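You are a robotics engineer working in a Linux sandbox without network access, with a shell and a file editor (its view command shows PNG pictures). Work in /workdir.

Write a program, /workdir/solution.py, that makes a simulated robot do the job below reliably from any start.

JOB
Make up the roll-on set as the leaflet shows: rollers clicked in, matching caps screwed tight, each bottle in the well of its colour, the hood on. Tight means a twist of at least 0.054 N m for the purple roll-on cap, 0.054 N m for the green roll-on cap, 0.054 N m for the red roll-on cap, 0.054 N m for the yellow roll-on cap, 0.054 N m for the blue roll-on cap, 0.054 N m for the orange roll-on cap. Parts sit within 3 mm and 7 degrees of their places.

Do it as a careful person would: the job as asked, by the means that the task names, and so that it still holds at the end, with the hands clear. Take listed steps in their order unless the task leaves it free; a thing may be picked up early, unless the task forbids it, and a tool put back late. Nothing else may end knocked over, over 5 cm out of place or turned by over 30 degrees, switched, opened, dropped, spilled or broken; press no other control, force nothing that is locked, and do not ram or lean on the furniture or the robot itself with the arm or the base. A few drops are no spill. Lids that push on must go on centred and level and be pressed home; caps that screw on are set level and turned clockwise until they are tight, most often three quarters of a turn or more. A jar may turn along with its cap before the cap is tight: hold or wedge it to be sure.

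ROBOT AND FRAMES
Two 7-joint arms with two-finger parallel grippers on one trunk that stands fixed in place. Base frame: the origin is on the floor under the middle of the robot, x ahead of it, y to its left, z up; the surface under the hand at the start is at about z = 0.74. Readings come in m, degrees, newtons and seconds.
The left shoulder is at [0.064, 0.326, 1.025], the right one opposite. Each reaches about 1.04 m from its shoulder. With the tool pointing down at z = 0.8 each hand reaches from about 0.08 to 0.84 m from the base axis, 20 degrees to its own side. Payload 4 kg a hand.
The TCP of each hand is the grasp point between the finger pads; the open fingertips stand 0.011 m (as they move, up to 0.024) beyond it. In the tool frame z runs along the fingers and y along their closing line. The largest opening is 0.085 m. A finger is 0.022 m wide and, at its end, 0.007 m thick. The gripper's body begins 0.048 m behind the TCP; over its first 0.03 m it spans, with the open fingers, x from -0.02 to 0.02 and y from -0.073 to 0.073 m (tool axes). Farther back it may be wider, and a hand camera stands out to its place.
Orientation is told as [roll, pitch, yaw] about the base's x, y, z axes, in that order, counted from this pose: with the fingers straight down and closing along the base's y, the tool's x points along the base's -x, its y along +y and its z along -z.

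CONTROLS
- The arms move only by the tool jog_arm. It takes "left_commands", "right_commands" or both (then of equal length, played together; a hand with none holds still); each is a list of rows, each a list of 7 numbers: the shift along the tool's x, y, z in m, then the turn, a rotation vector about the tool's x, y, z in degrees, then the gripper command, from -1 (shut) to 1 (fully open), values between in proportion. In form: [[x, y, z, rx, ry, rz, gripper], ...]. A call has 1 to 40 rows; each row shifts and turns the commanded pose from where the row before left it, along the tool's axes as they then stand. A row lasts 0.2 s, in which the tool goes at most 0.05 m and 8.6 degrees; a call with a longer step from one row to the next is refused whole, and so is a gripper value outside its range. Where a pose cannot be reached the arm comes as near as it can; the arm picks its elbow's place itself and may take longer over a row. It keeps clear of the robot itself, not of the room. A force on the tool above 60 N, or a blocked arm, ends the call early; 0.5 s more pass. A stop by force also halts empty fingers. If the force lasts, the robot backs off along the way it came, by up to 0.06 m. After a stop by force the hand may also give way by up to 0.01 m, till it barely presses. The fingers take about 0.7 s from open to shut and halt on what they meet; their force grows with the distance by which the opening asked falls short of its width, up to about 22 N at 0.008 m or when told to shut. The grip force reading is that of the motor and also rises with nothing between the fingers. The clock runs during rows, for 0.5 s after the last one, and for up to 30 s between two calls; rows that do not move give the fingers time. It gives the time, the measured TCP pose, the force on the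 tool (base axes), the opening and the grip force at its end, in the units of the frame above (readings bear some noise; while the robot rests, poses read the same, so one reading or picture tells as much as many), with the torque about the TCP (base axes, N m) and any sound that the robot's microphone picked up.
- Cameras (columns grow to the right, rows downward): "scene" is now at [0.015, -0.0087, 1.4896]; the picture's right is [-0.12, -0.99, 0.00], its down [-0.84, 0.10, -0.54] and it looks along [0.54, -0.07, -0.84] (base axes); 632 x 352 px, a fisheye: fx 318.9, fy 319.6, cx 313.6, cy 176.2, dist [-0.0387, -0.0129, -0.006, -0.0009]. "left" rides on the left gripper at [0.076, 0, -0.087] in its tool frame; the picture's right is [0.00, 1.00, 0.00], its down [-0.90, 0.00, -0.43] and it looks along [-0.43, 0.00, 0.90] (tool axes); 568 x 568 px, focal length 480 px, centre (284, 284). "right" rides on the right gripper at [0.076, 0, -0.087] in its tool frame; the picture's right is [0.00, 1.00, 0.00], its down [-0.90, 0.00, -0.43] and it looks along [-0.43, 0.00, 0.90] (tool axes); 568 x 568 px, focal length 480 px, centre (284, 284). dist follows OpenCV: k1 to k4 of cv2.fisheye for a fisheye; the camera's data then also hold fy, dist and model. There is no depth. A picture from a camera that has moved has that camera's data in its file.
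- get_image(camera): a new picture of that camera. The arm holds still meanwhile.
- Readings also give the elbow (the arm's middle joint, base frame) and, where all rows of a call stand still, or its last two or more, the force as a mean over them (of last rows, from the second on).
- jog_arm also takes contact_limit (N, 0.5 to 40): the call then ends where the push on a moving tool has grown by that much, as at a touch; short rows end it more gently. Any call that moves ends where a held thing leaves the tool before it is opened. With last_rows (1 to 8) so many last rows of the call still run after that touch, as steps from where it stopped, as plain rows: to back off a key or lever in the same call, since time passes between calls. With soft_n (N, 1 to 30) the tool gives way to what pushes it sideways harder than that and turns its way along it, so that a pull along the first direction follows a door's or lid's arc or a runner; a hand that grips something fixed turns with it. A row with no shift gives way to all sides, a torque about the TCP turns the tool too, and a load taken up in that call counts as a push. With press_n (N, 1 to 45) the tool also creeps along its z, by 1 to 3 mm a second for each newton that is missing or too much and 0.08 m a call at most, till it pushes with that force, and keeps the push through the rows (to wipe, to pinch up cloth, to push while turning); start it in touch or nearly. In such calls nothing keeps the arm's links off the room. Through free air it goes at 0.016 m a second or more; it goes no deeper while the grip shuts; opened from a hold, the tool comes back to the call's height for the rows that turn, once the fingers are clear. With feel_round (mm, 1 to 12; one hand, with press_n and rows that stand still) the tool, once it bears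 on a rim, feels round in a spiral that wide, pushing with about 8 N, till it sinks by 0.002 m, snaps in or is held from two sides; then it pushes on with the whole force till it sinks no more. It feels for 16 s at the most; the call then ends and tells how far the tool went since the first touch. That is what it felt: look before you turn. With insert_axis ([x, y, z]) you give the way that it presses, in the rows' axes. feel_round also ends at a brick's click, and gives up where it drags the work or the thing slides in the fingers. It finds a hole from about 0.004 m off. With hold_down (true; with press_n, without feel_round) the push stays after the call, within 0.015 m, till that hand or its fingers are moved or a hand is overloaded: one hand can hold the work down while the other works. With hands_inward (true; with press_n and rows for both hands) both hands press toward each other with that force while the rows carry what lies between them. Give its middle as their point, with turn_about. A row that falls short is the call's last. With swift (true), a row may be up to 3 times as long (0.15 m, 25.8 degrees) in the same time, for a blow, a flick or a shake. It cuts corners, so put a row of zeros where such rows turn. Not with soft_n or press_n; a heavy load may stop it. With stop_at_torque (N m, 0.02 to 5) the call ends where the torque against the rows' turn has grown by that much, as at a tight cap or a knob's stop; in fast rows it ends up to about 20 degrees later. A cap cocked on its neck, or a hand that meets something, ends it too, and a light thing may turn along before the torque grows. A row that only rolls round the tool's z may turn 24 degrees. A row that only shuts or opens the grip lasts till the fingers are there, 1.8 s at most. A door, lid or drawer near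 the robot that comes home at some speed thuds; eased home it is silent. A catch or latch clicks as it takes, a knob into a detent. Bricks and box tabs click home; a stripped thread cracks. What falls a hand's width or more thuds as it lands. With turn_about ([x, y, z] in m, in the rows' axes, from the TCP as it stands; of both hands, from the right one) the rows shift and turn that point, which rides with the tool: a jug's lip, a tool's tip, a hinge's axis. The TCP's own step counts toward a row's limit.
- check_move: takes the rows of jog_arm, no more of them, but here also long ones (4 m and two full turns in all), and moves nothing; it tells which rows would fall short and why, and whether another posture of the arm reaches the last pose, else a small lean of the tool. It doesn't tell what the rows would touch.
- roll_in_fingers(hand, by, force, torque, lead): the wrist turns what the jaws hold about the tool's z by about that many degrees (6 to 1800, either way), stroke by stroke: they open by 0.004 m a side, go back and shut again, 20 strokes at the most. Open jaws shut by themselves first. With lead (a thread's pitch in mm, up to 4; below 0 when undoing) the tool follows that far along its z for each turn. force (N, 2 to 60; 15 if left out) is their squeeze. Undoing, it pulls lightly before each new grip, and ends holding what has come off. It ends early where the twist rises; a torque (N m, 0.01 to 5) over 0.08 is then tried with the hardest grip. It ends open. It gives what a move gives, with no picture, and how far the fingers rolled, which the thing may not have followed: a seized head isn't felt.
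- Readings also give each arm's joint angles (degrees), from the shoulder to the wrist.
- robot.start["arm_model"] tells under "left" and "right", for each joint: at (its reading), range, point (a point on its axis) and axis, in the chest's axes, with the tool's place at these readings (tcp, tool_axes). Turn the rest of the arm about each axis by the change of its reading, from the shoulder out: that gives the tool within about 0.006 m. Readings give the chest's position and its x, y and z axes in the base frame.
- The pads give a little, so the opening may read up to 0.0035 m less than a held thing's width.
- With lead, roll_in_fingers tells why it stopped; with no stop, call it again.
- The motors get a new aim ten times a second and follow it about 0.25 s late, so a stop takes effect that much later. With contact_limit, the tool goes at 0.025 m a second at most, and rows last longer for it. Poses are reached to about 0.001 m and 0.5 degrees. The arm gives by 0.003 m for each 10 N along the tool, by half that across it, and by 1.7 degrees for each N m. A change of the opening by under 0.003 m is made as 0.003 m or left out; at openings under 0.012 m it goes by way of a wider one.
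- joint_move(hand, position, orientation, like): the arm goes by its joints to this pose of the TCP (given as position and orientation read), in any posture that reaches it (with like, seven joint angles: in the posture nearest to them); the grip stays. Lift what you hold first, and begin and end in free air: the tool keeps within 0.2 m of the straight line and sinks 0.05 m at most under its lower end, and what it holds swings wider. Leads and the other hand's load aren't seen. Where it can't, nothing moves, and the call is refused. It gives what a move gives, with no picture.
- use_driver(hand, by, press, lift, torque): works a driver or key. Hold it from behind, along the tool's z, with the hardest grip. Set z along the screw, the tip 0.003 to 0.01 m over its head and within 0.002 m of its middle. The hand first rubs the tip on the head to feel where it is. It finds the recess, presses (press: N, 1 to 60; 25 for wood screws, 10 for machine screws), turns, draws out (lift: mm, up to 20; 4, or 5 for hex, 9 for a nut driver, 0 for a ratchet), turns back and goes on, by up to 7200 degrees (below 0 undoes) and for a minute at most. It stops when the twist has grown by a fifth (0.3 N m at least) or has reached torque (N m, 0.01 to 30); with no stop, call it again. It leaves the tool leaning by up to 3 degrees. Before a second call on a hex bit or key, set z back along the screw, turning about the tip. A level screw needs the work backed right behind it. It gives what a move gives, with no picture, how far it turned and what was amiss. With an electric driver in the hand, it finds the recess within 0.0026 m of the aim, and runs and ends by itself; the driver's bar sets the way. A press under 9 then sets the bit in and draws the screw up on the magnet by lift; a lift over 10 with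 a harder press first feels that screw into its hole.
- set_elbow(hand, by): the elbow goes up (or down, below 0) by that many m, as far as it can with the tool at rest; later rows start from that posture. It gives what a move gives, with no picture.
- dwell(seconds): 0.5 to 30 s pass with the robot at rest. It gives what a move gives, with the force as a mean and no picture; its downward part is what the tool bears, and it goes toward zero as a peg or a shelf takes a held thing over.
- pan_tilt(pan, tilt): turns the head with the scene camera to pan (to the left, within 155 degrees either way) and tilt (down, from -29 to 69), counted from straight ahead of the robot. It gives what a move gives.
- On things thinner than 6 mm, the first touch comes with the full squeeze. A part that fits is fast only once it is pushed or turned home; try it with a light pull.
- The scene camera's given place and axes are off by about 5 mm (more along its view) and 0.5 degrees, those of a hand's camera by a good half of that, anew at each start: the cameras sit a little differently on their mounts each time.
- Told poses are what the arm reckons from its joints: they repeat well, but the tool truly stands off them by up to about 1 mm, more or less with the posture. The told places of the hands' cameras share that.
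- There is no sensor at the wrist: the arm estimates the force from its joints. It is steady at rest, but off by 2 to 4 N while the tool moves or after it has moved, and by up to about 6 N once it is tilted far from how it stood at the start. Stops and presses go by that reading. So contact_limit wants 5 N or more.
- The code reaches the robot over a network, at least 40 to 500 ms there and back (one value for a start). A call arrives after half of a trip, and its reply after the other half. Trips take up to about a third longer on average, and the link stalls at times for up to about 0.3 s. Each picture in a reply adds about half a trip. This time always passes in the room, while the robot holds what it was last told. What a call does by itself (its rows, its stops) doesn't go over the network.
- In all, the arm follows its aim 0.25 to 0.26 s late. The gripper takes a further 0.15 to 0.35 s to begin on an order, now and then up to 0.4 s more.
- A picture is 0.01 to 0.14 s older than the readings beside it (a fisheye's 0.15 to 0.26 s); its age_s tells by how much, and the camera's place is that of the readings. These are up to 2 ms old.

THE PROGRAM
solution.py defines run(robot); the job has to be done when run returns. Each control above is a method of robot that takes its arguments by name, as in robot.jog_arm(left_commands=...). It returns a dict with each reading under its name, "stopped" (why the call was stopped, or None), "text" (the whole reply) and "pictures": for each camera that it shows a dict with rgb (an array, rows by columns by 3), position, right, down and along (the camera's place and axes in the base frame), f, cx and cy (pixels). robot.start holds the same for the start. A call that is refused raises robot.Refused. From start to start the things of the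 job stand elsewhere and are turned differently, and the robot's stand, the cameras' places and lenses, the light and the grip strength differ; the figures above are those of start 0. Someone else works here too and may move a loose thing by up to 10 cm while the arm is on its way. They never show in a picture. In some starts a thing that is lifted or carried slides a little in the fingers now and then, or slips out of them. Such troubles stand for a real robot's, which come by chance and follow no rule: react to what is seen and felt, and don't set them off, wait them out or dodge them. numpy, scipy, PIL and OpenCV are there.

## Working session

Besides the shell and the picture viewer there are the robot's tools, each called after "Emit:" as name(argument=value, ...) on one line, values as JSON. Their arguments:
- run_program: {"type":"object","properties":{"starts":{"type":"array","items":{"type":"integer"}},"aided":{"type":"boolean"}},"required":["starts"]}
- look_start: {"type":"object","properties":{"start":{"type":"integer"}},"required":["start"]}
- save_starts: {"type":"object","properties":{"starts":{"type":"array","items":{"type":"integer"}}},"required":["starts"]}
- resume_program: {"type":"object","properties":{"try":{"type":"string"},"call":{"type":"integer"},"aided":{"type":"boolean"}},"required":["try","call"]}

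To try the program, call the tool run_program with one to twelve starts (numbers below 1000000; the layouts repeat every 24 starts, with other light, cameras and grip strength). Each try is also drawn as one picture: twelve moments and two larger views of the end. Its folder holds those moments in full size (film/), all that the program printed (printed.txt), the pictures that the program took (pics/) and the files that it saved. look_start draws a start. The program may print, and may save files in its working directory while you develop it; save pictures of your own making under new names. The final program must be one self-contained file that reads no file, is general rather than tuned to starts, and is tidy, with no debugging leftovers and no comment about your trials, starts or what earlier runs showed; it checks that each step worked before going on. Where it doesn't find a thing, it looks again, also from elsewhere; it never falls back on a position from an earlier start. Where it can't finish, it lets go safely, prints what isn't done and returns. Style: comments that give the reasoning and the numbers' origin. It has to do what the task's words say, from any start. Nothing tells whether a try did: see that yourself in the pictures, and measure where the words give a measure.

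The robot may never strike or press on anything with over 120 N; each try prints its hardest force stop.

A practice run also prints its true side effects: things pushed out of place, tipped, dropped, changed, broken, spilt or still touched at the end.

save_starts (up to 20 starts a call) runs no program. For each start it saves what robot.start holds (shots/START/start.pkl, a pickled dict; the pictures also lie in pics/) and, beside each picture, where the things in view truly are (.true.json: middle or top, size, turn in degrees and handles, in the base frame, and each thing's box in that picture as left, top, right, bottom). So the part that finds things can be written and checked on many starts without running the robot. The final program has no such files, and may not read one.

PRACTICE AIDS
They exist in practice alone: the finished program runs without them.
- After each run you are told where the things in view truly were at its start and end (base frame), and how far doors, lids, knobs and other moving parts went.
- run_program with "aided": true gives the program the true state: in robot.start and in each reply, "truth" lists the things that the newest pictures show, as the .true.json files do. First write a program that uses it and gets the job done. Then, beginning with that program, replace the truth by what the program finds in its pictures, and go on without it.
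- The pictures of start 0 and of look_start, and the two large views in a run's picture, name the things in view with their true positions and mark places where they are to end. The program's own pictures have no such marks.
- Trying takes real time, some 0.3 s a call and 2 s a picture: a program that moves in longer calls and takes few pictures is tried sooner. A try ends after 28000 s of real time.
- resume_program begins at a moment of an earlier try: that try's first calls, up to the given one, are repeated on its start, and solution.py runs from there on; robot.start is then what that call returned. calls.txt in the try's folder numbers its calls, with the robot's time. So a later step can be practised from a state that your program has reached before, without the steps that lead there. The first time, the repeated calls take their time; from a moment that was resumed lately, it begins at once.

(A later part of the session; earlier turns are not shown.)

Emit:
run_program(starts=[45,46,47,39,30], aided=true)

```text
start 45: the program ran to its end; ended at 659 s after 331 calls; force stops 0; side effects: none; picture: runs/032_start45/film.png
truly, at the start (base frame, m): dark wooden plinth middle [0.605, -0.106, 0.747], turned -89.0 degrees; bamboo well block middle [0.527, -0.013, 0.755], turned 85.0 degrees; purple lavender roll-on bottle middle [0.596, 0.049, 0.771], turned -13.0 degrees; green tea tree roll-on bottle middle [0.407, -0.035, 0.771], turned -34.0 degrees; red rosehip roll-on bottle middle [0.617, 0.117, 0.771], turned -89.0 degrees; yellow chamomile roll-on bottle middle [0.389, 0.029, 0.771], turned -19.0 degrees; blue juniper roll-on bottle middle [0.775, 0.198, 0.771], turned 91.0 degrees; orange neroli roll-on bottle middle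 [0.672, 0.075, 0.771], turned -175.0 degrees; clear display hood middle [0.711, -0.095, 0.794], turned 81.0 degrees; white roller insert middle [0.494, -0.193, 0.746], turned -126.0 degrees; white roller insert middle [0.74, -0.252, 0.746], turned 138.0 degrees; white roller insert middle [0.745, -0.315, 0.746], turned 99.0 degrees; white roller insert middle [0.521, -0.289, 0.746], turned -90.0 degrees; purple roll-on cap middle [0.528, -0.352, 0.75], turned 14.0 degrees; green roll-on cap middle [0.684, 0.141, 0.75], turned 116.0 degrees; red roll-on cap middle [0.593, 0.172, 0.75], turned -46.0 degrees
truly, at the end (base frame, m): dark wooden plinth middle [0.613, -0.105, 0.747], turned -89.0 degrees; bamboo well block middle [0.613, -0.106, 0.762], turned -89.0 degrees; purple lavender roll-on bottle middle [0.596, 0.049, 0.771], turned -13.0 degrees; green tea tree roll-on bottle middle [0.407, -0.035, 0.771], turned -34.0 degrees; red rosehip roll-on bottle middle [0.617, 0.117, 0.771], turned -89.0 degrees; yellow chamomile roll-on bottle middle [0.389, 0.029, 0.771], turned -19.0 degrees; blue juniper roll-on bottle middle [0.775, 0.198, 0.771], turned 91.0 degrees; orange neroli roll-on bottle middle [0.672, 0.075, 0.771], turned -175.0 degrees; clear display hood middle [0.613, -0.106, 0.808], turned -89.0 degrees; white roller insert middle [0.429, -0.452, 0.746], turned -159.0 degrees; white roller insert middle [0.494, -0.193, 0.746], turned -126.0 degrees; white roller insert middle [0.74, -0.252, 0.746], turned 138.0 degrees; purple roll-on cap middle [0.528, -0.352, 0.75], turned 14.0 degrees; green roll-on cap middle [0.684, 0.141, 0.75], turned 116.0 degrees; red roll-on cap middle [0.593, 0.172, 0.75], turned -46.0 degrees; yellow roll-on cap middle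 [0.421, -0.203, 0.75], turned -51.0 degrees
calls 331 |

start 46: the program ran to its end; ended at 1192 s after 575 calls; force stops 0; side effects: none; picture: runs/032_start46/film.png
truly, at the start (base frame, m): dark wooden plinth middle [0.675, -0.04, 0.747], turned -90.0 degrees; bamboo well block middle [0.482, 0.019, 0.755], turned -152.0 degrees; purple lavender roll-on bottle middle [0.424, 0.172, 0.771], turned -168.0 degrees; green tea tree roll-on bottle middle [0.556, -0.19, 0.771], turned -126.0 degrees; red rosehip roll-on bottle middle [0.493, 0.153, 0.771], turned 144.0 degrees; yellow chamomile roll-on bottle middle [0.624, 0.111, 0.771], turned 22.0 degrees; blue juniper roll-on bottle middle [0.723, 0.152, 0.771], turned 114.0 degrees; orange neroli roll-on bottle middle [0.802, 0.189, 0.771], turned 104.0 degrees; clear display hood middle [0.79, -0.003, 0.794], turned -87.0 degrees; white roller insert middle [0.567, -0.075, 0.746], turned 4.0 degrees; white roller insert middle [0.554, -0.125, 0.746], turned 79.0 degrees; white roller insert middle [0.765, -0.229, 0.746], turned 68.0 degrees; white roller insert middle [0.697, -0.351, 0.746], turned -53.0 degrees; white roller insert middle [0.435, -0.191, 0.746], turned -29.0 degrees; white roller insert middle [0.734, -0.03, 0.746], turned 6.0 degrees; green roll-on cap middle [0.625, 0.3, 0.75], turned 42.0 degrees
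truly, at the end (base frame, m): dark wooden plinth middle [0.677, -0.039, 0.747], turned -90.0 degrees; bamboo well block middle [0.676, -0.039, 0.762], turned -89.0 degrees; purple lavender roll-on bottle middle [0.424, 0.172, 0.771], turned -168.0 degrees; green tea tree roll-on bottle middle [0.556, -0.19, 0.771], turned -126.0 degrees; red rosehip roll-on bottle middle [0.493, 0.153, 0.771], turned 144.0 degrees; yellow chamomile roll-on bottle middle [0.624, 0.111, 0.771], turned 22.0 degrees; blue juniper roll-on bottle middle [0.723, 0.152, 0.771], turned 114.0 degrees; orange neroli roll-on bottle middle [0.802, 0.189, 0.771], turned 104.0 degrees; clear display hood middle [0.676, -0.038, 0.808], turned 91.0 degrees; white roller insert middle [0.567, -0.075, 0.746], turned 4.0 degrees; white roller insert middle [0.554, -0.125, 0.746], turned 79.0 degrees; white roller insert middle [0.765, -0.229, 0.746], turned 68.0 degrees; white roller insert middle [0.734, -0.03, 0.746], turned 6.0 degrees; green roll-on cap middle [0.625, 0.3, 0.75], turned 42.0 degrees; red roll-on cap middle [0.603, -0.095, 0.75], turned 137.0 degrees; yellow roll-on cap middle [0.533, -0.258, 0.75], turned -42.0 degrees
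calls 575 | the hood does not go in; looking again

start 47: the program ran to its end; ended at 1049 s after 560 calls; force stops 0; side effects: none; picture: runs/032_start47/film.png
truly, at the start (base frame, m): dark wooden plinth middle [0.659, -0.087, 0.747], turned -84.0 degrees; bamboo well block middle [0.454, -0.052, 0.755], turned -11.0 degrees; purple lavender roll-on bottle middle [0.594, 0.145, 0.771], turned -108.0 degrees; green tea tree roll-on bottle middle [0.498, 0.275, 0.771], turned 39.0 degrees; red rosehip roll-on bottle middle [0.708, 0.202, 0.771], turned 99.0 degrees; yellow chamomile roll-on bottle middle [0.641, 0.117, 0.771], turned -98.0 degrees; blue juniper roll-on bottle middle [0.699, 0.252, 0.771], turned 117.0 degrees; orange neroli roll-on bottle middle [0.424, 0.196, 0.771], turned 142.0 degrees; clear display hood middle [0.803, -0.084, 0.794], turned -92.0 degrees; white roller insert middle [0.701, -0.23, 0.746], turned 95.0 degrees; white roller insert middle [0.527, -0.263, 0.746], turned 116.0 degrees; white roller insert middle [0.731, -0.15, 0.746], turned 80.0 degrees; white roller insert middle [0.61, -0.369, 0.746], turned 93.0 degrees; white roller insert middle [0.784, -0.235, 0.746], turned -131.0 degrees; white roller insert middle [0.576, -0.22, 0.746], turned 95.0 degrees; purple roll-on cap middle [0.581, -0.432, 0.75], turned 15.0 degrees
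truly, at the end (base frame, m): dark wooden plinth middle [0.662, -0.083, 0.747], turned -84.0 degrees; bamboo well block middle [0.662, -0.083, 0.762], turned -84.0 degrees; purple lavender roll-on bottle middle [0.594, 0.145, 0.771], turned -108.0 degrees; green tea tree roll-on bottle middle [0.498, 0.275, 0.771], turned 39.0 degrees; red rosehip roll-on bottle middle [0.708, 0.202, 0.771], turned 99.0 degrees; yellow chamomile roll-on bottle middle [0.641, 0.117, 0.771], turned -98.0 degrees; blue juniper roll-on bottle middle [0.699, 0.252, 0.771], turned 117.0 degrees; orange neroli roll-on bottle middle [0.424, 0.196, 0.771], turned 142.0 degrees; clear display hood middle [0.662, -0.083, 0.808], turned -84.0 degrees; white roller insert middle [0.701, -0.23, 0.746], turned 95.0 degrees; white roller insert middle [0.527, -0.263, 0.746], turned 116.0 degrees; white roller insert middle [0.731, -0.15, 0.746], turned 80.0 degrees; white roller insert middle [0.61, -0.369, 0.746], turned 93.0 degrees; white roller insert middle [0.784, -0.235, 0.746], turned -131.0 degrees; white roller insert middle [0.576, -0.22, 0.746], turned 95.0 degrees; purple roll-on cap middle [0.581, -0.432, 0.75], turned 15.0 degrees
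calls 560 |

start 39: the program ran to its end; ended at 1562 s after 768 calls; force stops 0; side effects: none; picture: runs/032_start39/film.png
truly, at the start (base frame, m): dark wooden plinth middle [0.703, -0.075, 0.747], turned -86.0 degrees; bamboo well block middle [0.596, -0.028, 0.755], turned -93.0 degrees; purple lavender roll-on bottle middle [0.772, -0.055, 0.771], turned -54.0 degrees; green tea tree roll-on bottle middle [0.722, 0.143, 0.771], turned 123.0 degrees; red rosehip roll-on bottle middle [0.714, 0.209, 0.771], turned 45.0 degrees; yellow chamomile roll-on bottle middle [0.415, 0.058, 0.771], turned -29.0 degrees; blue juniper roll-on bottle middle [0.732, 0.093, 0.771], turned 133.0 degrees; orange neroli roll-on bottle middle [0.773, 0.151, 0.771], turned -32.0 degrees; clear display hood middle [0.835, -0.09, 0.794], turned -90.0 degrees; white roller insert middle [0.788, -0.387, 0.746], turned -30.0 degrees; white roller insert middle [0.743, -0.225, 0.746], turned 83.0 degrees; white roller insert middle [0.625, -0.282, 0.746], turned 78.0 degrees; white roller insert middle [0.524, -0.453, 0.746], turned -108.0 degrees; white roller insert middle [0.773, -0.147, 0.746], turned -152.0 degrees; white roller insert middle [0.549, -0.168, 0.746], turned -153.0 degrees; purple roll-on cap middle [0.441, -0.328, 0.75], turned 155.0 degrees
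truly, at the end (base frame, m): dark wooden plinth middle [0.707, -0.074, 0.747], turned -86.0 degrees; bamboo well block middle [0.707, -0.074, 0.762], turned -86.0 degrees; purple lavender roll-on bottle middle [0.772, -0.055, 0.771], turned -54.0 degrees; green tea tree roll-on bottle middle [0.722, 0.143, 0.771], turned 123.0 degrees; red rosehip roll-on bottle middle [0.714, 0.209, 0.771], turned 45.0 degrees; yellow chamomile roll-on bottle middle [0.415, 0.058, 0.771], turned -29.0 degrees; blue juniper roll-on bottle middle [0.732, 0.093, 0.771], turned 133.0 degrees; orange neroli roll-on bottle middle [0.773, 0.151, 0.771], turned -32.0 degrees; clear display hood middle [0.707, -0.074, 0.808], turned 94.0 degrees; white roller insert middle [0.743, -0.225, 0.746], turned 83.0 degrees; white roller insert middle [0.524, -0.453, 0.746], turned -108.0 degrees; white roller insert middle [0.773, -0.147, 0.746], turned -152.0 degrees; white roller insert middle [0.549, -0.168, 0.746], turned -153.0 degrees; purple roll-on cap middle [0.441, -0.328, 0.75], turned 155.0 degrees; green roll-on cap middle [0.518, 0.029, 0.75], turned -113.0 degrees; red roll-on cap middle [0.664, 0.079, 0.75], turned -92.0 degrees
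calls 768 | the block slipped out of the fingers; lo | the hood does not go in; looking again

start 30: the program ran to its end; ended at 1133 s after 555 calls; force stops 0; side effects: none; picture: runs/032_start30/film.png
truly, at the start (base frame, m): dark wooden plinth middle [0.734, -0.067, 0.747], turned -91.0 degrees; bamboo well block middle [0.539, -0.098, 0.755], turned -155.0 degrees; purple lavender roll-on bottle middle [0.846, 0.126, 0.771], turned -168.0 degrees; green tea tree roll-on bottle middle [0.606, 0.151, 0.771], turned 118.0 degrees; red rosehip roll-on bottle middle [0.56, 0.054, 0.771], turned 176.0 degrees; yellow chamomile roll-on bottle middle [0.641, 0.272, 0.771], turned -145.0 degrees; blue juniper roll-on bottle middle [0.5, 0.264, 0.771], turned -115.0 degrees; orange neroli roll-on bottle middle [0.616, -0.01, 0.771], turned -178.0 degrees; clear display hood middle [0.832, -0.12, 0.794], turned -88.0 degrees; white roller insert middle [0.646, -0.282, 0.747], turned 128.0 degrees; white roller insert middle [0.648, -0.342, 0.746], turned -122.0 degrees; white roller insert middle [0.524, -0.278, 0.746], turned 168.0 degrees; white roller insert middle [0.621, -0.442, 0.746], turned -50.0 degrees; white roller insert middle [0.627, -0.192, 0.746], turned -12.0 degrees; white roller insert middle [0.755, -0.223, 0.746], turned -14.0 degrees; purple roll-on cap middle [0.56, -0.326, 0.75], turned -134.0 degrees
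truly, at the end (base frame, m): dark wooden plinth middle [0.735, -0.063, 0.747], turned -91.0 degrees; bamboo well block middle [0.735, -0.063, 0.762], turned -91.0 degrees; purple lavender roll-on bottle middle [0.846, 0.126, 0.771], turned -168.0 degrees; green tea tree roll-on bottle middle [0.606, 0.151, 0.771], turned 118.0 degrees; red rosehip roll-on bottle middle [0.56, 0.054, 0.771], turned 176.0 degrees; yellow chamomile roll-on bottle middle [0.641, 0.272, 0.771], turned -145.0 degrees; blue juniper roll-on bottle middle [0.5, 0.264, 0.771], turned -115.0 degrees; orange neroli roll-on bottle middle [0.616, -0.01, 0.771], turned -178.0 degrees; clear display hood middle [0.735, -0.062, 0.808], turned 90.0 degrees; white roller insert middle [0.646, -0.282, 0.747], turned 128.0 degrees; white roller insert middle [0.627, -0.192, 0.746], turned -12.0 degrees; white roller insert middle [0.755, -0.223, 0.746], turned -14.0 degrees; purple roll-on cap middle [0.56, -0.326, 0.75], turned -134.0 degrees; yellow roll-on cap middle [0.715, -0.217, 0.75], turned 124.0 degrees; blue roll-on cap middle [0.637, -0.386, 0.75], turned 172.0 degrees; orange roll-on cap middle [0.661, 0.107, 0.75], turned -55.0 degrees
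calls 555 | the hood does not go in; looking again | the set is not where it was; looking aga
```

```bash
cd /workdir; ls runs | tail -12; wc -l src/*.py; for k in 46 39 30; do echo "== $k"; grep -E '!!|lifted|above|down|off:' runs/032_start$k/notes.txt | cut -c1-220 | head -50; done
```

```text
030_start59
031_start45
031_start46
031_start47
031_start50
031_start53
031_start58
032_start30
032_start39
032_start45
032_start46
032_start47
    43 src/00_head.py
   213 src/10_geometry.py
   120 src/20_room.py
   601 src/30_vision.py
   320 src/40_arm.py
   167 src/50_plan.py
   619 src/60_job.py
  2083 total
== 46
  lifted [111] w=0.0380 err [ 0.9  0.1 -0. ] yaw -0.4 tilt 0
  above [115] w=0.0380 err [ 1.  -0.2  0.4] yaw -0.5 tilt 0
  down [121] 0.4
  lifted [153] w=0.0508 err [ 6.  -0.1 -8.2] yaw 0.4 tilt 0
  above [158] w=0.0508 err [ 3.9 -0.1 -9.7] yaw -0.3 tilt 12
  down [168] 26.4
  down [176] 26.4
  down [182] 26.4
  down [188] 26.2
  down [195] 26.2
  down [205] 26.4
  down [212] 26.4
  down [218] 26.4
  down [226] 26.2
  down [236] 26.4
  down [244] 26.4
  down [250] 26.6
  down [257] 26.4
  down [263] 26.5
  down [270] 26.1
  down [278] 26.4
  down [285] 26.3
  !! [287] the hood does not go in
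  lifted [397] w=0.0455 err [-0.5  0.5 -9.7] yaw -0.5 tilt 0
  above [403] w=0.0455 err [ 0.6 -1.9 -9.6] yaw -0.6 tilt 0
  down [410] -0.3
off: [('plinth', [0.676, -0.04, 0.747], -90.0, 0), (' block', [0.676, -0.039, 0.762], -89.0, 0), ('y hood', [0.676, -0.039, 0.808], 91.0, 0)]
  lifted [442] w=0.0461 err [ 0.1 -0.8 -9.4] yaw -0.2 tilt 0
  lifted [474] w=0.0455 err [ 1.3 -0.2 -3.6] yaw -0.3 tilt 0
  above [480] w=0.0455 err [ 0.3 -1.  -3.7] yaw 0.3 tilt 1
  down [488] 6.1
off: [('plinth', [0.676, -0.039, 0.747], -90.0, 0), (' block', [0.676, -0.039, 0.762], -89.0, 0), ('y hood', [0.677, -0.038, 0.808], 90.0, 0)]
  lifted [520] w=0.0475 err [-1.2 -0.3 -9.5] yaw 0.4 tilt 1
  lifted [553] w=0.0461 err [-0.4 -2.  -9.3] yaw -0.2 tilt 0
  above [559] w=0.0461 err [ 0.3 -2.2 -9.5] yaw -0.6 tilt 0
  down [569] -0.1
== 39
  !! [109] the block slipped out of the fingers
  lifted [218] w=0.0380 err [ 0.2 -0.  -0.2] yaw 0.2 tilt 0
  above [222] w=0.0380 err [-0.2 -0.3  0.4] yaw 0.3 tilt 0
  down [229] -0.1
  lifted [257] w=0.0513 err [ 8.4  1.  -8.3] yaw 0.0 tilt 2
  above [262] w=0.0509 err [ 5.1  0.5 -9.1] yaw -0.9 tilt 14
  down [268] 26.9
  down [275] 26.9
  down [284] 26.9
  down [290] 26.9
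  down [296] 27.2
  down [304] 27.1
  down [314] 27.0
  down [320] 27.1
  down [329] 28.4
  down [337] 28.1
  down [347] 28.4
  down [357] 28.4
  down [366] 28.4
  down [372] 28.2
  down [382] 28.4
  down [392] 27.9
  down [399] 28.2
  !! [401] the hood does not go in
  lifted [509] w=0.0460 err [-0.1 -0.2 -9.9] yaw 0.0 tilt 0
  above [514] w=0.0456 err [ 0.  -0.  -9.5] yaw 0.2 tilt 0
  down [524] 22.7
  down [534] -0.3
off: [('plinth', [0.705, -0.074, 0.747], -86.0, 0), (' block', [0.706, -0.073, 0.762], -86.0, 0), ('y hood', [0.706, -0.072, 0.808], -86.0, 0)]
  lifted [566] w=0.0460 err [  0.3   0.4 -10.6] yaw -0.1 tilt 0
  lifted [595] w=0.0483 err [-0.4 -3.4 -9.5] yaw -0.3 tilt 2
  above [600] w=0.0464 err [ 1.  -0.1 -6.8] yaw -0.7 tilt 3
  down [608] 25.0
  down [618] 24.7
  down [628] 24.8
  down [634] 24.6
  down [644] 24.6
  down [650] 24.6
  down [656] 24.4
  down [664] 24.6
  down [674] 24.6
  down [684] 1.7
off: [('plinth', [0.707, -0.073, 0.747], -86.0, 0), (' block', [0.707, -0.073, 0.762], -86.0, 0), ('y hood', [0.707, -0.073, 0.808], 94.0, 0)]
  lifted [716] w=0.0460 err [ -0.9  12.5 -10.2] yaw 0.3 tilt 0
  lifted [747] w=0.0483 err [ 0.4 -3.4 -8.4] yaw -0.2 tilt 2
  above [752] w=0.0483 err [ 1.9  1.  -8.9] yaw -0.5 tilt 6
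  down [762] -0.6
== 30
  lifted [109] w=0.0381 err [0.3 0.7 0.4] yaw 0.1 tilt 0
  above [113] w=0.0381 err [-0.4 -0.3  0.8] yaw 0.1 tilt 0
  down [122] 1.0
  lifted [150] w=0.0517 err [ 8.5  0.9 -7.7] yaw 0.3 tilt 0
  above [155] w=0.0517 err [ 5.3  0.6 -9.6] yaw -0.7 tilt 16
  down [164] 26.7
  down [170] 26.7
  down [177] 26.7
  down [184] 26.6
  down [194] 26.8
  down [204] 26.9
  down [211] 26.7
  down [221] 26.9
  down [230] 26.8
  down [240] 26.8
  down [246] 26.7
  down [256] 26.8
  down [262] 26.8
  down [269] 26.8
  down [275] 26.9
  down [285] 26.9
  down [291] 26.9
  !! [293] the hood does not go in
  lifted [395] w=0.0464 err [-1.  -0.  -9.8] yaw 0.5 tilt 2
  above [400] w=0.0464 err [-0.3  0.5 -9.7] yaw -0.0 tilt 2
  down [410] 23.0
  down [416] 23.0
  down [423] 0.1
off: [('plinth', [0.735, -0.066, 0.747], -92.0, 0), (' block', [0.735, -0.066, 0.762], -92.0, 0), ('y hood', [0.735, -0.067, 0.808], -92.0, 0)]
  lifted [455] w=0.0455 err [ -0.6   0.7 -11.1] yaw 0.1 tilt 0
  lifted [486] w=0.0469 err [-0.7 -0.9 -8.9] yaw -0.2 tilt 2
  above [491] w=0.0469 err [-0.6  0.7 -9.8] yaw 0.1 tilt 2
  down [501] 22.8
  down [507] 22.8
  down [513] 16.3
  down [521] 24.4
  down [529] 22.9
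  down [539] -0.9
  !! [551] the set is not where it was
```

```bash
cd /workdir; cat tools/mode_hood.py; cat tools/dev.py; cat tools/mk.sh
```

```text
# ---- hood practice: block, then the hood on and off
def _inhand(arm, tag):
    arm.picture(); _note('  %s [%d] w=%.4f %s' % (tag, REC.n, arm.width, _err(arm.load, arm.pose @ arm.grasp)))
hue_match = lambda v, t: 1.0
_aim0 = Job.aim
def _aim(s, arm, goal, colour):
    r = _aim0(s, arm, goal, colour); _inhand(arm, 'above'); return r
Job.aim = _aim
_hook(Job, 'pick_up', lambda s, r, p: r and _inhand(p.arm, 'lifted'))
_CYC = [0]
def _steps(s):
    if not s.room.fitted('block'): return [('fit', 'block', None)]
    if not s.room.fitted('hood'): return [('fit', 'hood', None)]
    return [('off', 'hood', None)] if _CYC[0] < 2 else []
Job.open_steps = _steps
def _off(s, kind, colour):
    _CYC[0] += 1; h = s.room.one('hood'); a = s.arms[0]; a.other.park(); s.align_plinth(a)
    _note('off: ' + str([(t['name'][-6:], t['centre'], t['yaw'], t.get('tilt')) for t in REC.truth if any(k in t['name'] for k in ('hood', 'block', 'plinth'))]))
    h.fitted = False; s.room.dropped.add('hood'); s.shake = 1.0 + _CYC[0]
    pl = s.plan_aside(h)
    if s.pick_up(pl):
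        pl.arm.shift(UP * 0.03, step=0.01)
        s.put_down(pl.arm, pl.goal @ pl.arm.grasp.inverse()); h.pose = pl.goal
Job.off = _off


# ======================= development wrapper (never part of the final file)
import pickle as _pk, time as _tm, traceback as _tb, sys as _sys
np.set_printoptions(precision=1, suppress=True, linewidth=200)
_run = run; _T0 = _tm.time()
def _truth(r):
    T = (r.get('truth') if isinstance(r, dict) else None) or []
    return T['things'] if isinstance(T, dict) else T
class _Rec:
    def __init__(s, robot):
        s._r = robot; s.Refused = robot.Refused; s.start = robot.start; s.n = 0; s.log = open('log.pkl', 'wb'); s.truth = []; s.t = 0
        _pk.dump(('start', {}, robot.start), s.log)
    def __getattr__(s, name):
        def f(**k):
            s.n += 1
            try: r = getattr(s._r, name)(**k)
            except s.Refused as e:
                _pk.dump((name, k, str(e)), s.log); raise
            _pk.dump((name, k, r), s.log); s.log.flush()
            if name == 'get_image': s.truth = _truth(r)
            s.t = r.get('t', s.t)
            heard = [l for l in r['text'].split('\n') if 'heard' in l]
            if r.get('stopped') and (k.get('contact_limit') or 9) > 6 or heard or name == 'roll_in_fingers':
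                h = k.get('hand') or ('left' if 'left_commands' in k else 'right')
                _note('     [%d %s] %s %s z=%.4f F=%s %s' % (s.n, name, (r.get('stopped') or '')[:90], heard or '', r[h + '_position'][2], r[h + '_wrist_force'], r.get('fingers rolled', '')))
            return r
        return f
_NOTES = None
def _note(text):
    global _NOTES
    _NOTES = _NOTES or open('notes.txt', 'w')
    _NOTES.write(text + '\n'); _NOTES.flush()
_KEY = {'block': 'well block', 'roller': 'insert', 'cap': 'roll-on cap', 'bottle': 'roll-on bottle', 'hood': 'display hood', 'plinth': 'plinth'}
def _err(thing, pose=None):
    t = Thing(thing.kind, pose or thing.pose)
    c = [x for x in REC.truth if _KEY[t.kind] in x['name']]
    if not c: return ''
    x = min(c, key=lambda x: np.linalg.norm(x['centre'] - t.middle))
    e = 1000 * (t.middle - x['centre'])
    return 'err %s' % e + (' yaw %.1f' % (wrap(2 * (t.pose.yaw - x['yaw'])) / 2) if t.kind in BOXES else ' h %.0f' % wrap(heading_of(t.pose.R[:, 2]) - x['yaw']) if t.lies and t.kind == 'cap' else '') + ' tilt %s' % x.get('tilt')
def _hook(cls, name, after=None, before=None):
    f = getattr(cls, name)
    def g(self, *a, **k):
        if before: before(self, *a, **k)
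        r = f(self, *a, **k)
        if after: after(self, r, *a, **k)
        return r
    g.__name__ = name
    setattr(cls, name, g)
for _n in ('fit', 'press', 'tighten', 'survey'):
    if hasattr(Job, _n): _hook(Job, _n, before=lambda s, *a, _n=_n, **k: _note('%s %s  (call %d, t=%.0f, real %.0f, cpu %.0f)' % (_n, ' '.join(map(str, a[:2])), REC.n, REC.t, _tm.time() - _T0, _tm.process_time())))
_hook(Job, 'take_stock', lambda s, r, *a: _note('  stock ' + ', '.join('%s(%.3f,%.3f%s)' % (t, *t.middle[:2], 'L' * int(t.lies)) for t in s.room.things if not t.fitted)))
_hook(Job, 'pick_up', before=lambda s, p: _note('  plan%s %s (%.3f,%.3f) %s %s cost %.1f' % (' ASIDE (%.2f,%.2f)' % tuple(p.goal.p[:2]) if p.aside else '', p.thing, *p.thing.middle[:2], p.arm.name, (p.grip.turned, p.grip.tilt, p.grip.roll), p.cost)))
_hook(Arm, 'feel_table', lambda s, r: _note('  table [%d] %.1f (vision %.1f)' % (REC.n, 1000 * (r - TABLE), _LAST[0])))
_LAST = [0]
_hook(Job, 'locate', lambda s, r, t, v: _LAST.__setitem__(0, 1000 * (t.pose.p[2] - TABLE - ROUND[t.kind][0] * t.lies) if t.kind in ROUND else 0))
_hook(Job, 'locate', lambda s, r, t, v: _note('  locate [%d] %s contrast %.2f %s' % (REC.n, t, sight_of(v, t, s.room.things).contrast(t.pose), _err(t))))
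_VP = []; _missed = Job.missed
_oel = open_end_lead
def open_end_lead(views, cap):
    r = _oel(views, cap)
    if len(views) < 3: _note('  lead %.2f' % r)
    return r
_hook(Arm, 'view_pair', lambda s, r, *a: _VP.__setitem__(slice(None), r))
def _al(arm, tool, shape, cue, pose, others=(), rise=0.0005):
    p = _sight(arm, tool, shape, cue, pose, others, rise); r = level_motion(pose, p); kind = 'plinth' if shape is SHAPES['plinth'] else 'bottle' if shape is NECK else 'cap' if shape is SHAPES['cap'] else None
    _note('  align [%d] moved %s yaw %.2f contrast %.2f %s' % (REC.n, 1000 * (p.p - pose.p), r.yaw, Sighting(_VP, shape, cue, others).contrast(p), _err(Thing(kind, p)) if kind else _err(arm.room.one('block'), r @ arm.room.one('block').pose)))
    return p
_sight = Job.sight; Job.sight = staticmethod(_al)
def _lk(s, r, at_load=False):
    if at_load and s.load:
        sg = sight_of([r], s.load, []); e = SLIDING @ s.grasp; f = sg.refine(e, 0.004, 10.0); d = SLIDING.inverse() @ f
        _note('  inhand [%d] w=%.4f c0 %.2f c %.2f shift %s spin %.1f | %s' % (REC.n, s.width, sg.contrast(e), sg.contrast(f), 1000 * (d.apply(sg.middle) - s.grasp.apply(sg.middle)), wrap(heading_of((f.R @ e.R.T)[:, 0])), _err(s.load, s.pose @ s.grasp)))
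_hook(Arm, 'look', _lk)
_hook(Job, 'missed', before=lambda s, v: _note('  missed %s' % [str(t) for t in _missed(s, v)]))
_hook(Job, 'landings', lambda s, r, v, k: r and _note('  landings %s' % [(str(t), np.round(t.middle, 3), round(c, 2)) for t, c in r]))
_td = Job.touch_down
def _tdn(arm, tool, *a):
    r = _td(arm, tool, *a); _note('  down [%d] %.1f' % (REC.n, 1000 * r)); return r
Job.touch_down = staticmethod(_tdn)
_hook(Job, 'lower', lambda s, r, arm, goal, *a: _note('  lowered [%d] %s' % (REC.n, 1000 * (arm.pose.p - (goal @ arm.grasp.inverse()).p))))
_ti = Trouble.__init__
def _tr(self, *a): _note('  !! [%d] %s' % (REC.n, a[0])); _ti(self, *a)
Trouble.__init__ = _tr
def _state(job):
    return dict(things=job.room.things, foreign=job.room.foreign, table=job.room.table, wells=job.wells, cams=[(a.camera.mount.p, a.camera.mount.R, a.camera.wood) for a in job.arms])
def _save(job, *a, **k):
    st = _state(job); st['things'] = [dict(t.__dict__, pose=(t.pose.p, t.pose.R)) for t in st['things']]
    if _save.last is not st['foreign']: _save.last = st['foreign']; _save.n = REC.n; np.save('foreign%d.npy' % REC.n, st['foreign'].astype(np.float16))
    st['foreign'] = 'foreign%d.npy' % _save.n
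    _pk.dump(st, open('state%d.pkl' % REC.n, 'wb'))
_save.last = None
for _n in ('fit', 'press', 'tighten'): _hook(Job, _n, before=_save)
def _restore(job, path):
    st = _pk.load(open(path, 'rb')); room = job.room
    for d in st['things']:
        t = Thing(d['kind'], None); t.__dict__.update(d); t.pose = Pose(*d['pose']); room.things.append(t)
    room.foreign = np.load(path.rsplit('/', 1)[0] + '/' + st['foreign']).astype(np.float32); room.table = st['table']; job.wells = st['wells']
    for a, (p, R, w) in zip(job.arms, st['cams']): a.camera.mount = Pose(p, R); a.camera.wood = w
_SAID = []
_print = print
def print(*a): _SAID.append(' '.join(map(str, a))); _note('  > ' + _SAID[-1])
def run(robot):
    global REC
    REC = _Rec(robot)
    try: _run(REC)
    except Exception: _note(_tb.format_exc()); _print(_tb.format_exc()[-200:])
    _print('calls', REC.n, '|', ' | '.join([x[:40] for x in _SAID if 'not done' not in x][:6] + [x for x in _SAID if 'not done' in x][:1]))

_hm = hue_match
def hue_match(v, t):
    r = _hm(v, t); _note('  hood sees %.2f' % r); return r
#!/bin/bash
cd /workdir; cat src/*.py tools/dev.py > solution.py; python -m py_compile solution.py && echo built; date
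```

```bash
cd /workdir; cat src/00_head.py src/50_plan.py
```

```text
"""Makes up the roll-on set in the leaflet's order: block, bottles, rollers, caps, hood.

Lengths are in m and angles in degrees. The sizes of the kit's parts were measured in
pictures and between the fingers; their places are always found with the hand cameras.
"""
import collections
import functools
import itertools
import math

import cv2
import numpy as np
from scipy import ndimage
from scipy.spatial import cKDTree
from scipy.spatial.transform import Rotation

TABLE = 0.74
UP = np.array([0.0, 0.0, 1.0])
FULL_OPENING = 0.085

# Length, width and height of the kit's three boxes. The hood's height is without its knob.
PLINTH = (0.236, 0.060, 0.014)
BLOCK = (0.216, 0.038, 0.030)
HOOD = (0.224, 0.046, 0.090)
RECESS_DEPTH = 0.007
KNOB_HEIGHT = 0.018
WELL_STEPS = (np.arange(6) - 2.5) * 0.035
WELL_RADIUS, WELL_DEPTH = 0.0115, 0.020

# Heights in the made-up set.
BLOCK_SEAT = TABLE + PLINTH[2] - RECESS_DEPTH
BLOCK_TOP = BLOCK_SEAT + BLOCK[2]
BOTTLE_SEAT = BLOCK_TOP - WELL_DEPTH
BOTTLE_HEIGHT = 0.062
HOOD_SEAT = TABLE + PLINTH[2]

COLOURS = ("purple", "green", "red", "yellow", "blue", "orange")


class Trouble(Exception):
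    """A step did not work; the message says how."""


# ---------------------------------------------------------------- grips

# For each kind: its width between the pads, the opening that goes round it, and two heights along its
# own z: the fingertips stay above the first, so that the part can go in, and the pads hold the second.
# The hood is taken by its walls: its knob is a ball, which turns between the pads and leaves them after a short slide.
GRIPS = {"block": (BLOCK[1], 0.054, 0.014, 0.022), "bottle": (0.020, 0.032, 0.028, 0.038),
         "roller": (0.0133, 0.025, 0.0005, 0.004), "cap": (0.0196, 0.031, 0.003, 0.0125),
         "hood": (HOOD[1], 0.072, HOOD[2] - 0.035, HOOD[2] - 0.014)}
# For each kind: how far it goes into its place, how much too high it ends at the most when it is in,
# and the same for a part that has slid down in the fingers.
FITS = {"block": (RECESS_DEPTH, 0.002, 0.0055), "bottle": (WELL_DEPTH, 0.012, 0.012), "roller": (0.007, 0.0037, 0.0057),
        "cap": (0.0165, 0.003, 0.008), "hood": (0.081, 0.012, 0.019)}
# Where a part is tried, in steps of 1.2 mm (about its play): ahead, and along the closing line. The pads
# centre it on that line, so it is more likely to be off ahead.
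SEARCH = ((0, 0), (1, 0), (-1, 0), (0, 1), (0, -1), (-2, 0), (2, 0), (1, 1), (-1, -1), (1, -1), (-1, 1), (-3, 0), (3, 0))
# A box is also turned, by so much that its ends move by steps.
BOX_SEARCH = ((0, 0, 0), (0, 1, 0), (0, -1, 0), (1, 0, 0), (-1, 0, 0), (0, 0, 1), (0, 0, -1), (0, 1, 1), (0, -1, -1),
              (0, 1, -1), (0, -1, 1), (2, 0, 0), (-2, 0, 0), (0, 2, 0), (0, -2, 0), (0, 0, 2), (0, 0, -2))
# The arm comes to a height within 1 mm.
TABLE_GAP = 0.001
# The fingers let go by this much: there are only 15 mm between two bottles of the set.
RELEASE = 0.007


class Grip:
    """A way to take a thing. Turned is counted from the axis of a lying part and from the length of a box.
    A grip that only fetches a thing need not leave it free to go into the set."""

    def __init__(self, thing, fetch, turned, tilt, roll=0):
        self.thing, self.fetch, self.turned, self.tilt, self.roll = thing, fetch, turned, tilt, roll
        self.width, self.opening, self.lowest, self.held = GRIPS[thing.kind]
        if thing.lies and turned % 180:
            radius, low, high = ROUND[thing.kind]
            self.width = float(abs(level_way(turned)) @ [2 * radius, high - low, 0])
            self.opening, self.held = min(self.width + 0.01, FULL_OPENING), (low + high) / 2

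    def pose(self):
        """The tool's pose for the thing as it is now, or None if the pads would hold too little of it."""
        thing = self.thing
        heading = self.turned + (heading_of(thing.pose.R[:, 2]) if thing.lies else thing.pose.yaw * (thing.kind in BOXES))
        axes, way, tip = tool_axes(heading, self.tilt, self.roll), level_way(heading), tip_length(self.width)
        centre = thing.pose.apply(UP * self.held)
        if thing.pose.R[2, 2] > 0.5:
            floor = thing.pose.p[2] + self.lowest
        else:
            floor = thing.pose.apply(thing.points())[:, 2].min() + TABLE_GAP
        side = self.opening / 2 + 0.007
        corner = (lattice((-0.011, 0.011), (-side, side), (tip, tip), 1.0) @ axes[2]).min()
        tcp = centre - axes[:, 2] * (centre[2] + corner - floor) / axes[2, 2]
        # The stretch of a level line through the held place that the pads cover.
        along = np.arange(-0.04, 0.04, 0.0005)
        line = (centre + np.outer(along, way) - tcp) @ axes
        covered = along[(abs(line[:, 0]) <= 0.011) & (line[:, 2] < tip - 0.001)]
        if len(covered) < 12:
            return None
        if thing.lies and not self.fetch:
            tcp = tcp + thing.pose.R[:, 2] * (self.lowest - self.held + 0.011 / abs(axes[:, 0] @ way))
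        else:
            tcp = tcp - way * covered.mean()
        return Pose(tcp, axes) if (centre - tcp) @ axes[:, 2] < tip - 0.002 else None


def grip_choices(thing, fetch):
    """Grips, and how little each is liked. A lying part is best taken leaning toward its top: when it is set
    upright, the hand then points a little down and clears the table. The pads reach less far round it
    for that, which the thin roller can spare least. A part that is hemmed in can be fetched by its ends or askew."""
    if thing.lies:
        best = -3 if fetch or thing.kind == "roller" else -12
        leans = (-40, -30, -20, -12, -7, -3, 0, 10, 20, 30, 40)
        for turned, lean, roll in itertools.product((0, 180), leans, (0, 5, -5, 9, -9)):
            dislike = ((lean - best) / 12) ** 2 + (roll / 3) ** 2
            yield Grip(thing, fetch, turned, -lean if turned else lean, roll), dislike
        for turned, tilt in itertools.product(range(0, 360, 18), range(-40, 61, 10)):
            if fetch and turned % 180:
                yield Grip(thing, fetch, turned, tilt), 4 + (tilt / 20) ** 2 + 20 * math.sin(math.radians(2 * turned)) ** 4
    elif thing.kind == "hood":
        # A far one is reached only by a hand that leans toward the robot, across the hood's length.
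        for turned, tilt, roll in itertools.product((0, 180), range(0, 31, 10), range(-20, 21, 4)):
            yield Grip(thing, fetch, turned, tilt, roll), (tilt / 20) ** 2 + (roll / 8) ** 2
    elif thing.kind == "block":
        for turned, tilt in itertools.product((0, 180), range(-40, 41, 10)):
            yield Grip(thing, fetch, turned, tilt), (tilt / 15) ** 2
    else:
        for turned, tilt in itertools.product(range(0, 360, 15), range(0, 61, 10)):
            yield Grip(thing, fetch, turned, tilt), (tilt / 15) ** 2


def as_held(thing, tool):
    """The thing's pose in the tool's frame. The pads tip a box till its walls lie flat on them.
    A round part is spun so that its y is the closing line, or the tool's x if it is held by its ends."""
    grasp = tool.inverse() @ thing.pose
    if thing.kind in BOXES:
        held = UP * GRIPS[thing.kind][3]
        return grasp @ Pose(held, turn("x", math.degrees(math.atan(grasp.R[1, 2] / grasp.R[1, 1])))) @ Pose(-held)
    line = grasp.R[0 if abs(grasp.R[1, 2]) > 0.7 else 1]
    return grasp @ Pose([0, 0, 0], turn("z", heading_of(line) - 90))


def pose_cost(arm, pose, opening, skip, backs):
    """How awkward and how tight a pose is, also when drawn back along the fingers; infinite if it cannot be."""
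    joints = arm.chain.posture(pose)
    if joints is None or (pose.R @ arm.camera.mount.R)[2, 2] > -0.3:
        return math.inf
    hand = hand_points(opening)
    heights = pose.apply(hand)[:, 2] - TABLE
    if heights.min() < 0 or heights[hand[:, 2] < -0.045].min() < 0.012:
        return math.inf
    points = np.vstack([pose.apply(hand - UP * back) for back in backs])
    room = arm.room.clearance(points, skip)
    if room < 0.0005:
        return math.inf
    # The arm is to keep some stretch in hand, and some fold for drawing back.
    stretch = arm.chain.stretch(pose)
    cost = (arm.chain.strain(joints) / 2 + (max(0, stretch - arm.chain.reach + 0.02) / 0.007) ** 2
            + (max(0, 0.35 - stretch) / 0.025) ** 2)
    if room < 0.008:
        # The set's bottles are known better than the rest, and they give way in their wells.
        rest = arm.room.clearance(points, [*skip, *(t for t in arm.room.things if t.fitted and t.kind in ROUND)])
        cost += (max(0, 0.003 - room) / 0.001) ** 2 + (max(0, 0.008 - rest) / 0.002) ** 2
    return cost


def ending_cost(arm, pose, opening, skip):
    """At the set the closing line is to be level, and the hand is not to lie along the row of bottles."""
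    along_row = pose.R[:, 2] @ arm.room.one("plinth").pose.R[:, 0]
    return pose_cost(arm, pose, opening, skip, (0.0, 0.06)) + (pose.R[2, 1] / 0.15) ** 2 + (along_row / 0.35) ** 2


class Plan:
    """Which arm takes a thing with which grip, and the pose in which it is to end. The cheaper plan is the lesser."""

    def __init__(self, cost=math.inf, arm=None, grip=None, goal=None):
        self.cost, self.arm, self.grip, self.goal = cost, arm, grip, goal
        self.thing = grip and grip.thing
        self.aside = grip and grip.fetch

    def __lt__(self, other):
        return self.cost < other.cost


def plan_move(arms, thing, goals, skip, shake, fetch=False):
    """The best way to take a thing and bring it to one of the goals; its cost is infinite if there is none.
    Shake adds chance to the costs, so that a step which has failed is not done in the same way again."""
    chance = np.random.default_rng(round(shake * 100))
    picks = []
    for (grip, dislike), arm in itertools.product(grip_choices(thing, fetch), arms):
        tool = grip.pose()
        if tool is not None:
            cost = dislike + pose_cost(arm, tool, grip.opening, [thing], (0.0, 0.025, 0.06)) + shake * chance.random()
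            picks.append((cost, arm, grip, as_held(thing, tool)))
    spins = [Pose([0, 0, 0], turn("z", a)) for a in (range(0, 360, 10) if thing.kind in ROUND else [0])]
    goals = [goal @ spin for goal in goals for spin in spins]
    best, endings, above = Plan(), {}, UP * (0 if fetch else FITS[thing.kind][0] + 0.012)
    for cost, arm, grip, grasp in sorted(picks, key=lambda pick: pick[0]):
        if cost >= best.cost:
            break
        key = (arm, *np.round(grasp.R, 3).ravel())
        if key not in endings:
            tools = [goal @ grasp.inverse() for goal in goals]
            endings[key] = [ending_cost(arm, tool, grip.width + RELEASE, [thing, *skip]) + shake * chance.random()
                            if abs(tool.R[2, 1]) < 0.25 and arm.chain.stretch(tool + above) < arm.chain.reach - 0.01
                            else math.inf for tool in tools]
        if cost + min(endings[key], default=math.inf) < best.cost:
            best = Plan(cost + min(endings[key]), arm, grip, goals[np.argmin(endings[key])])
    return best
```

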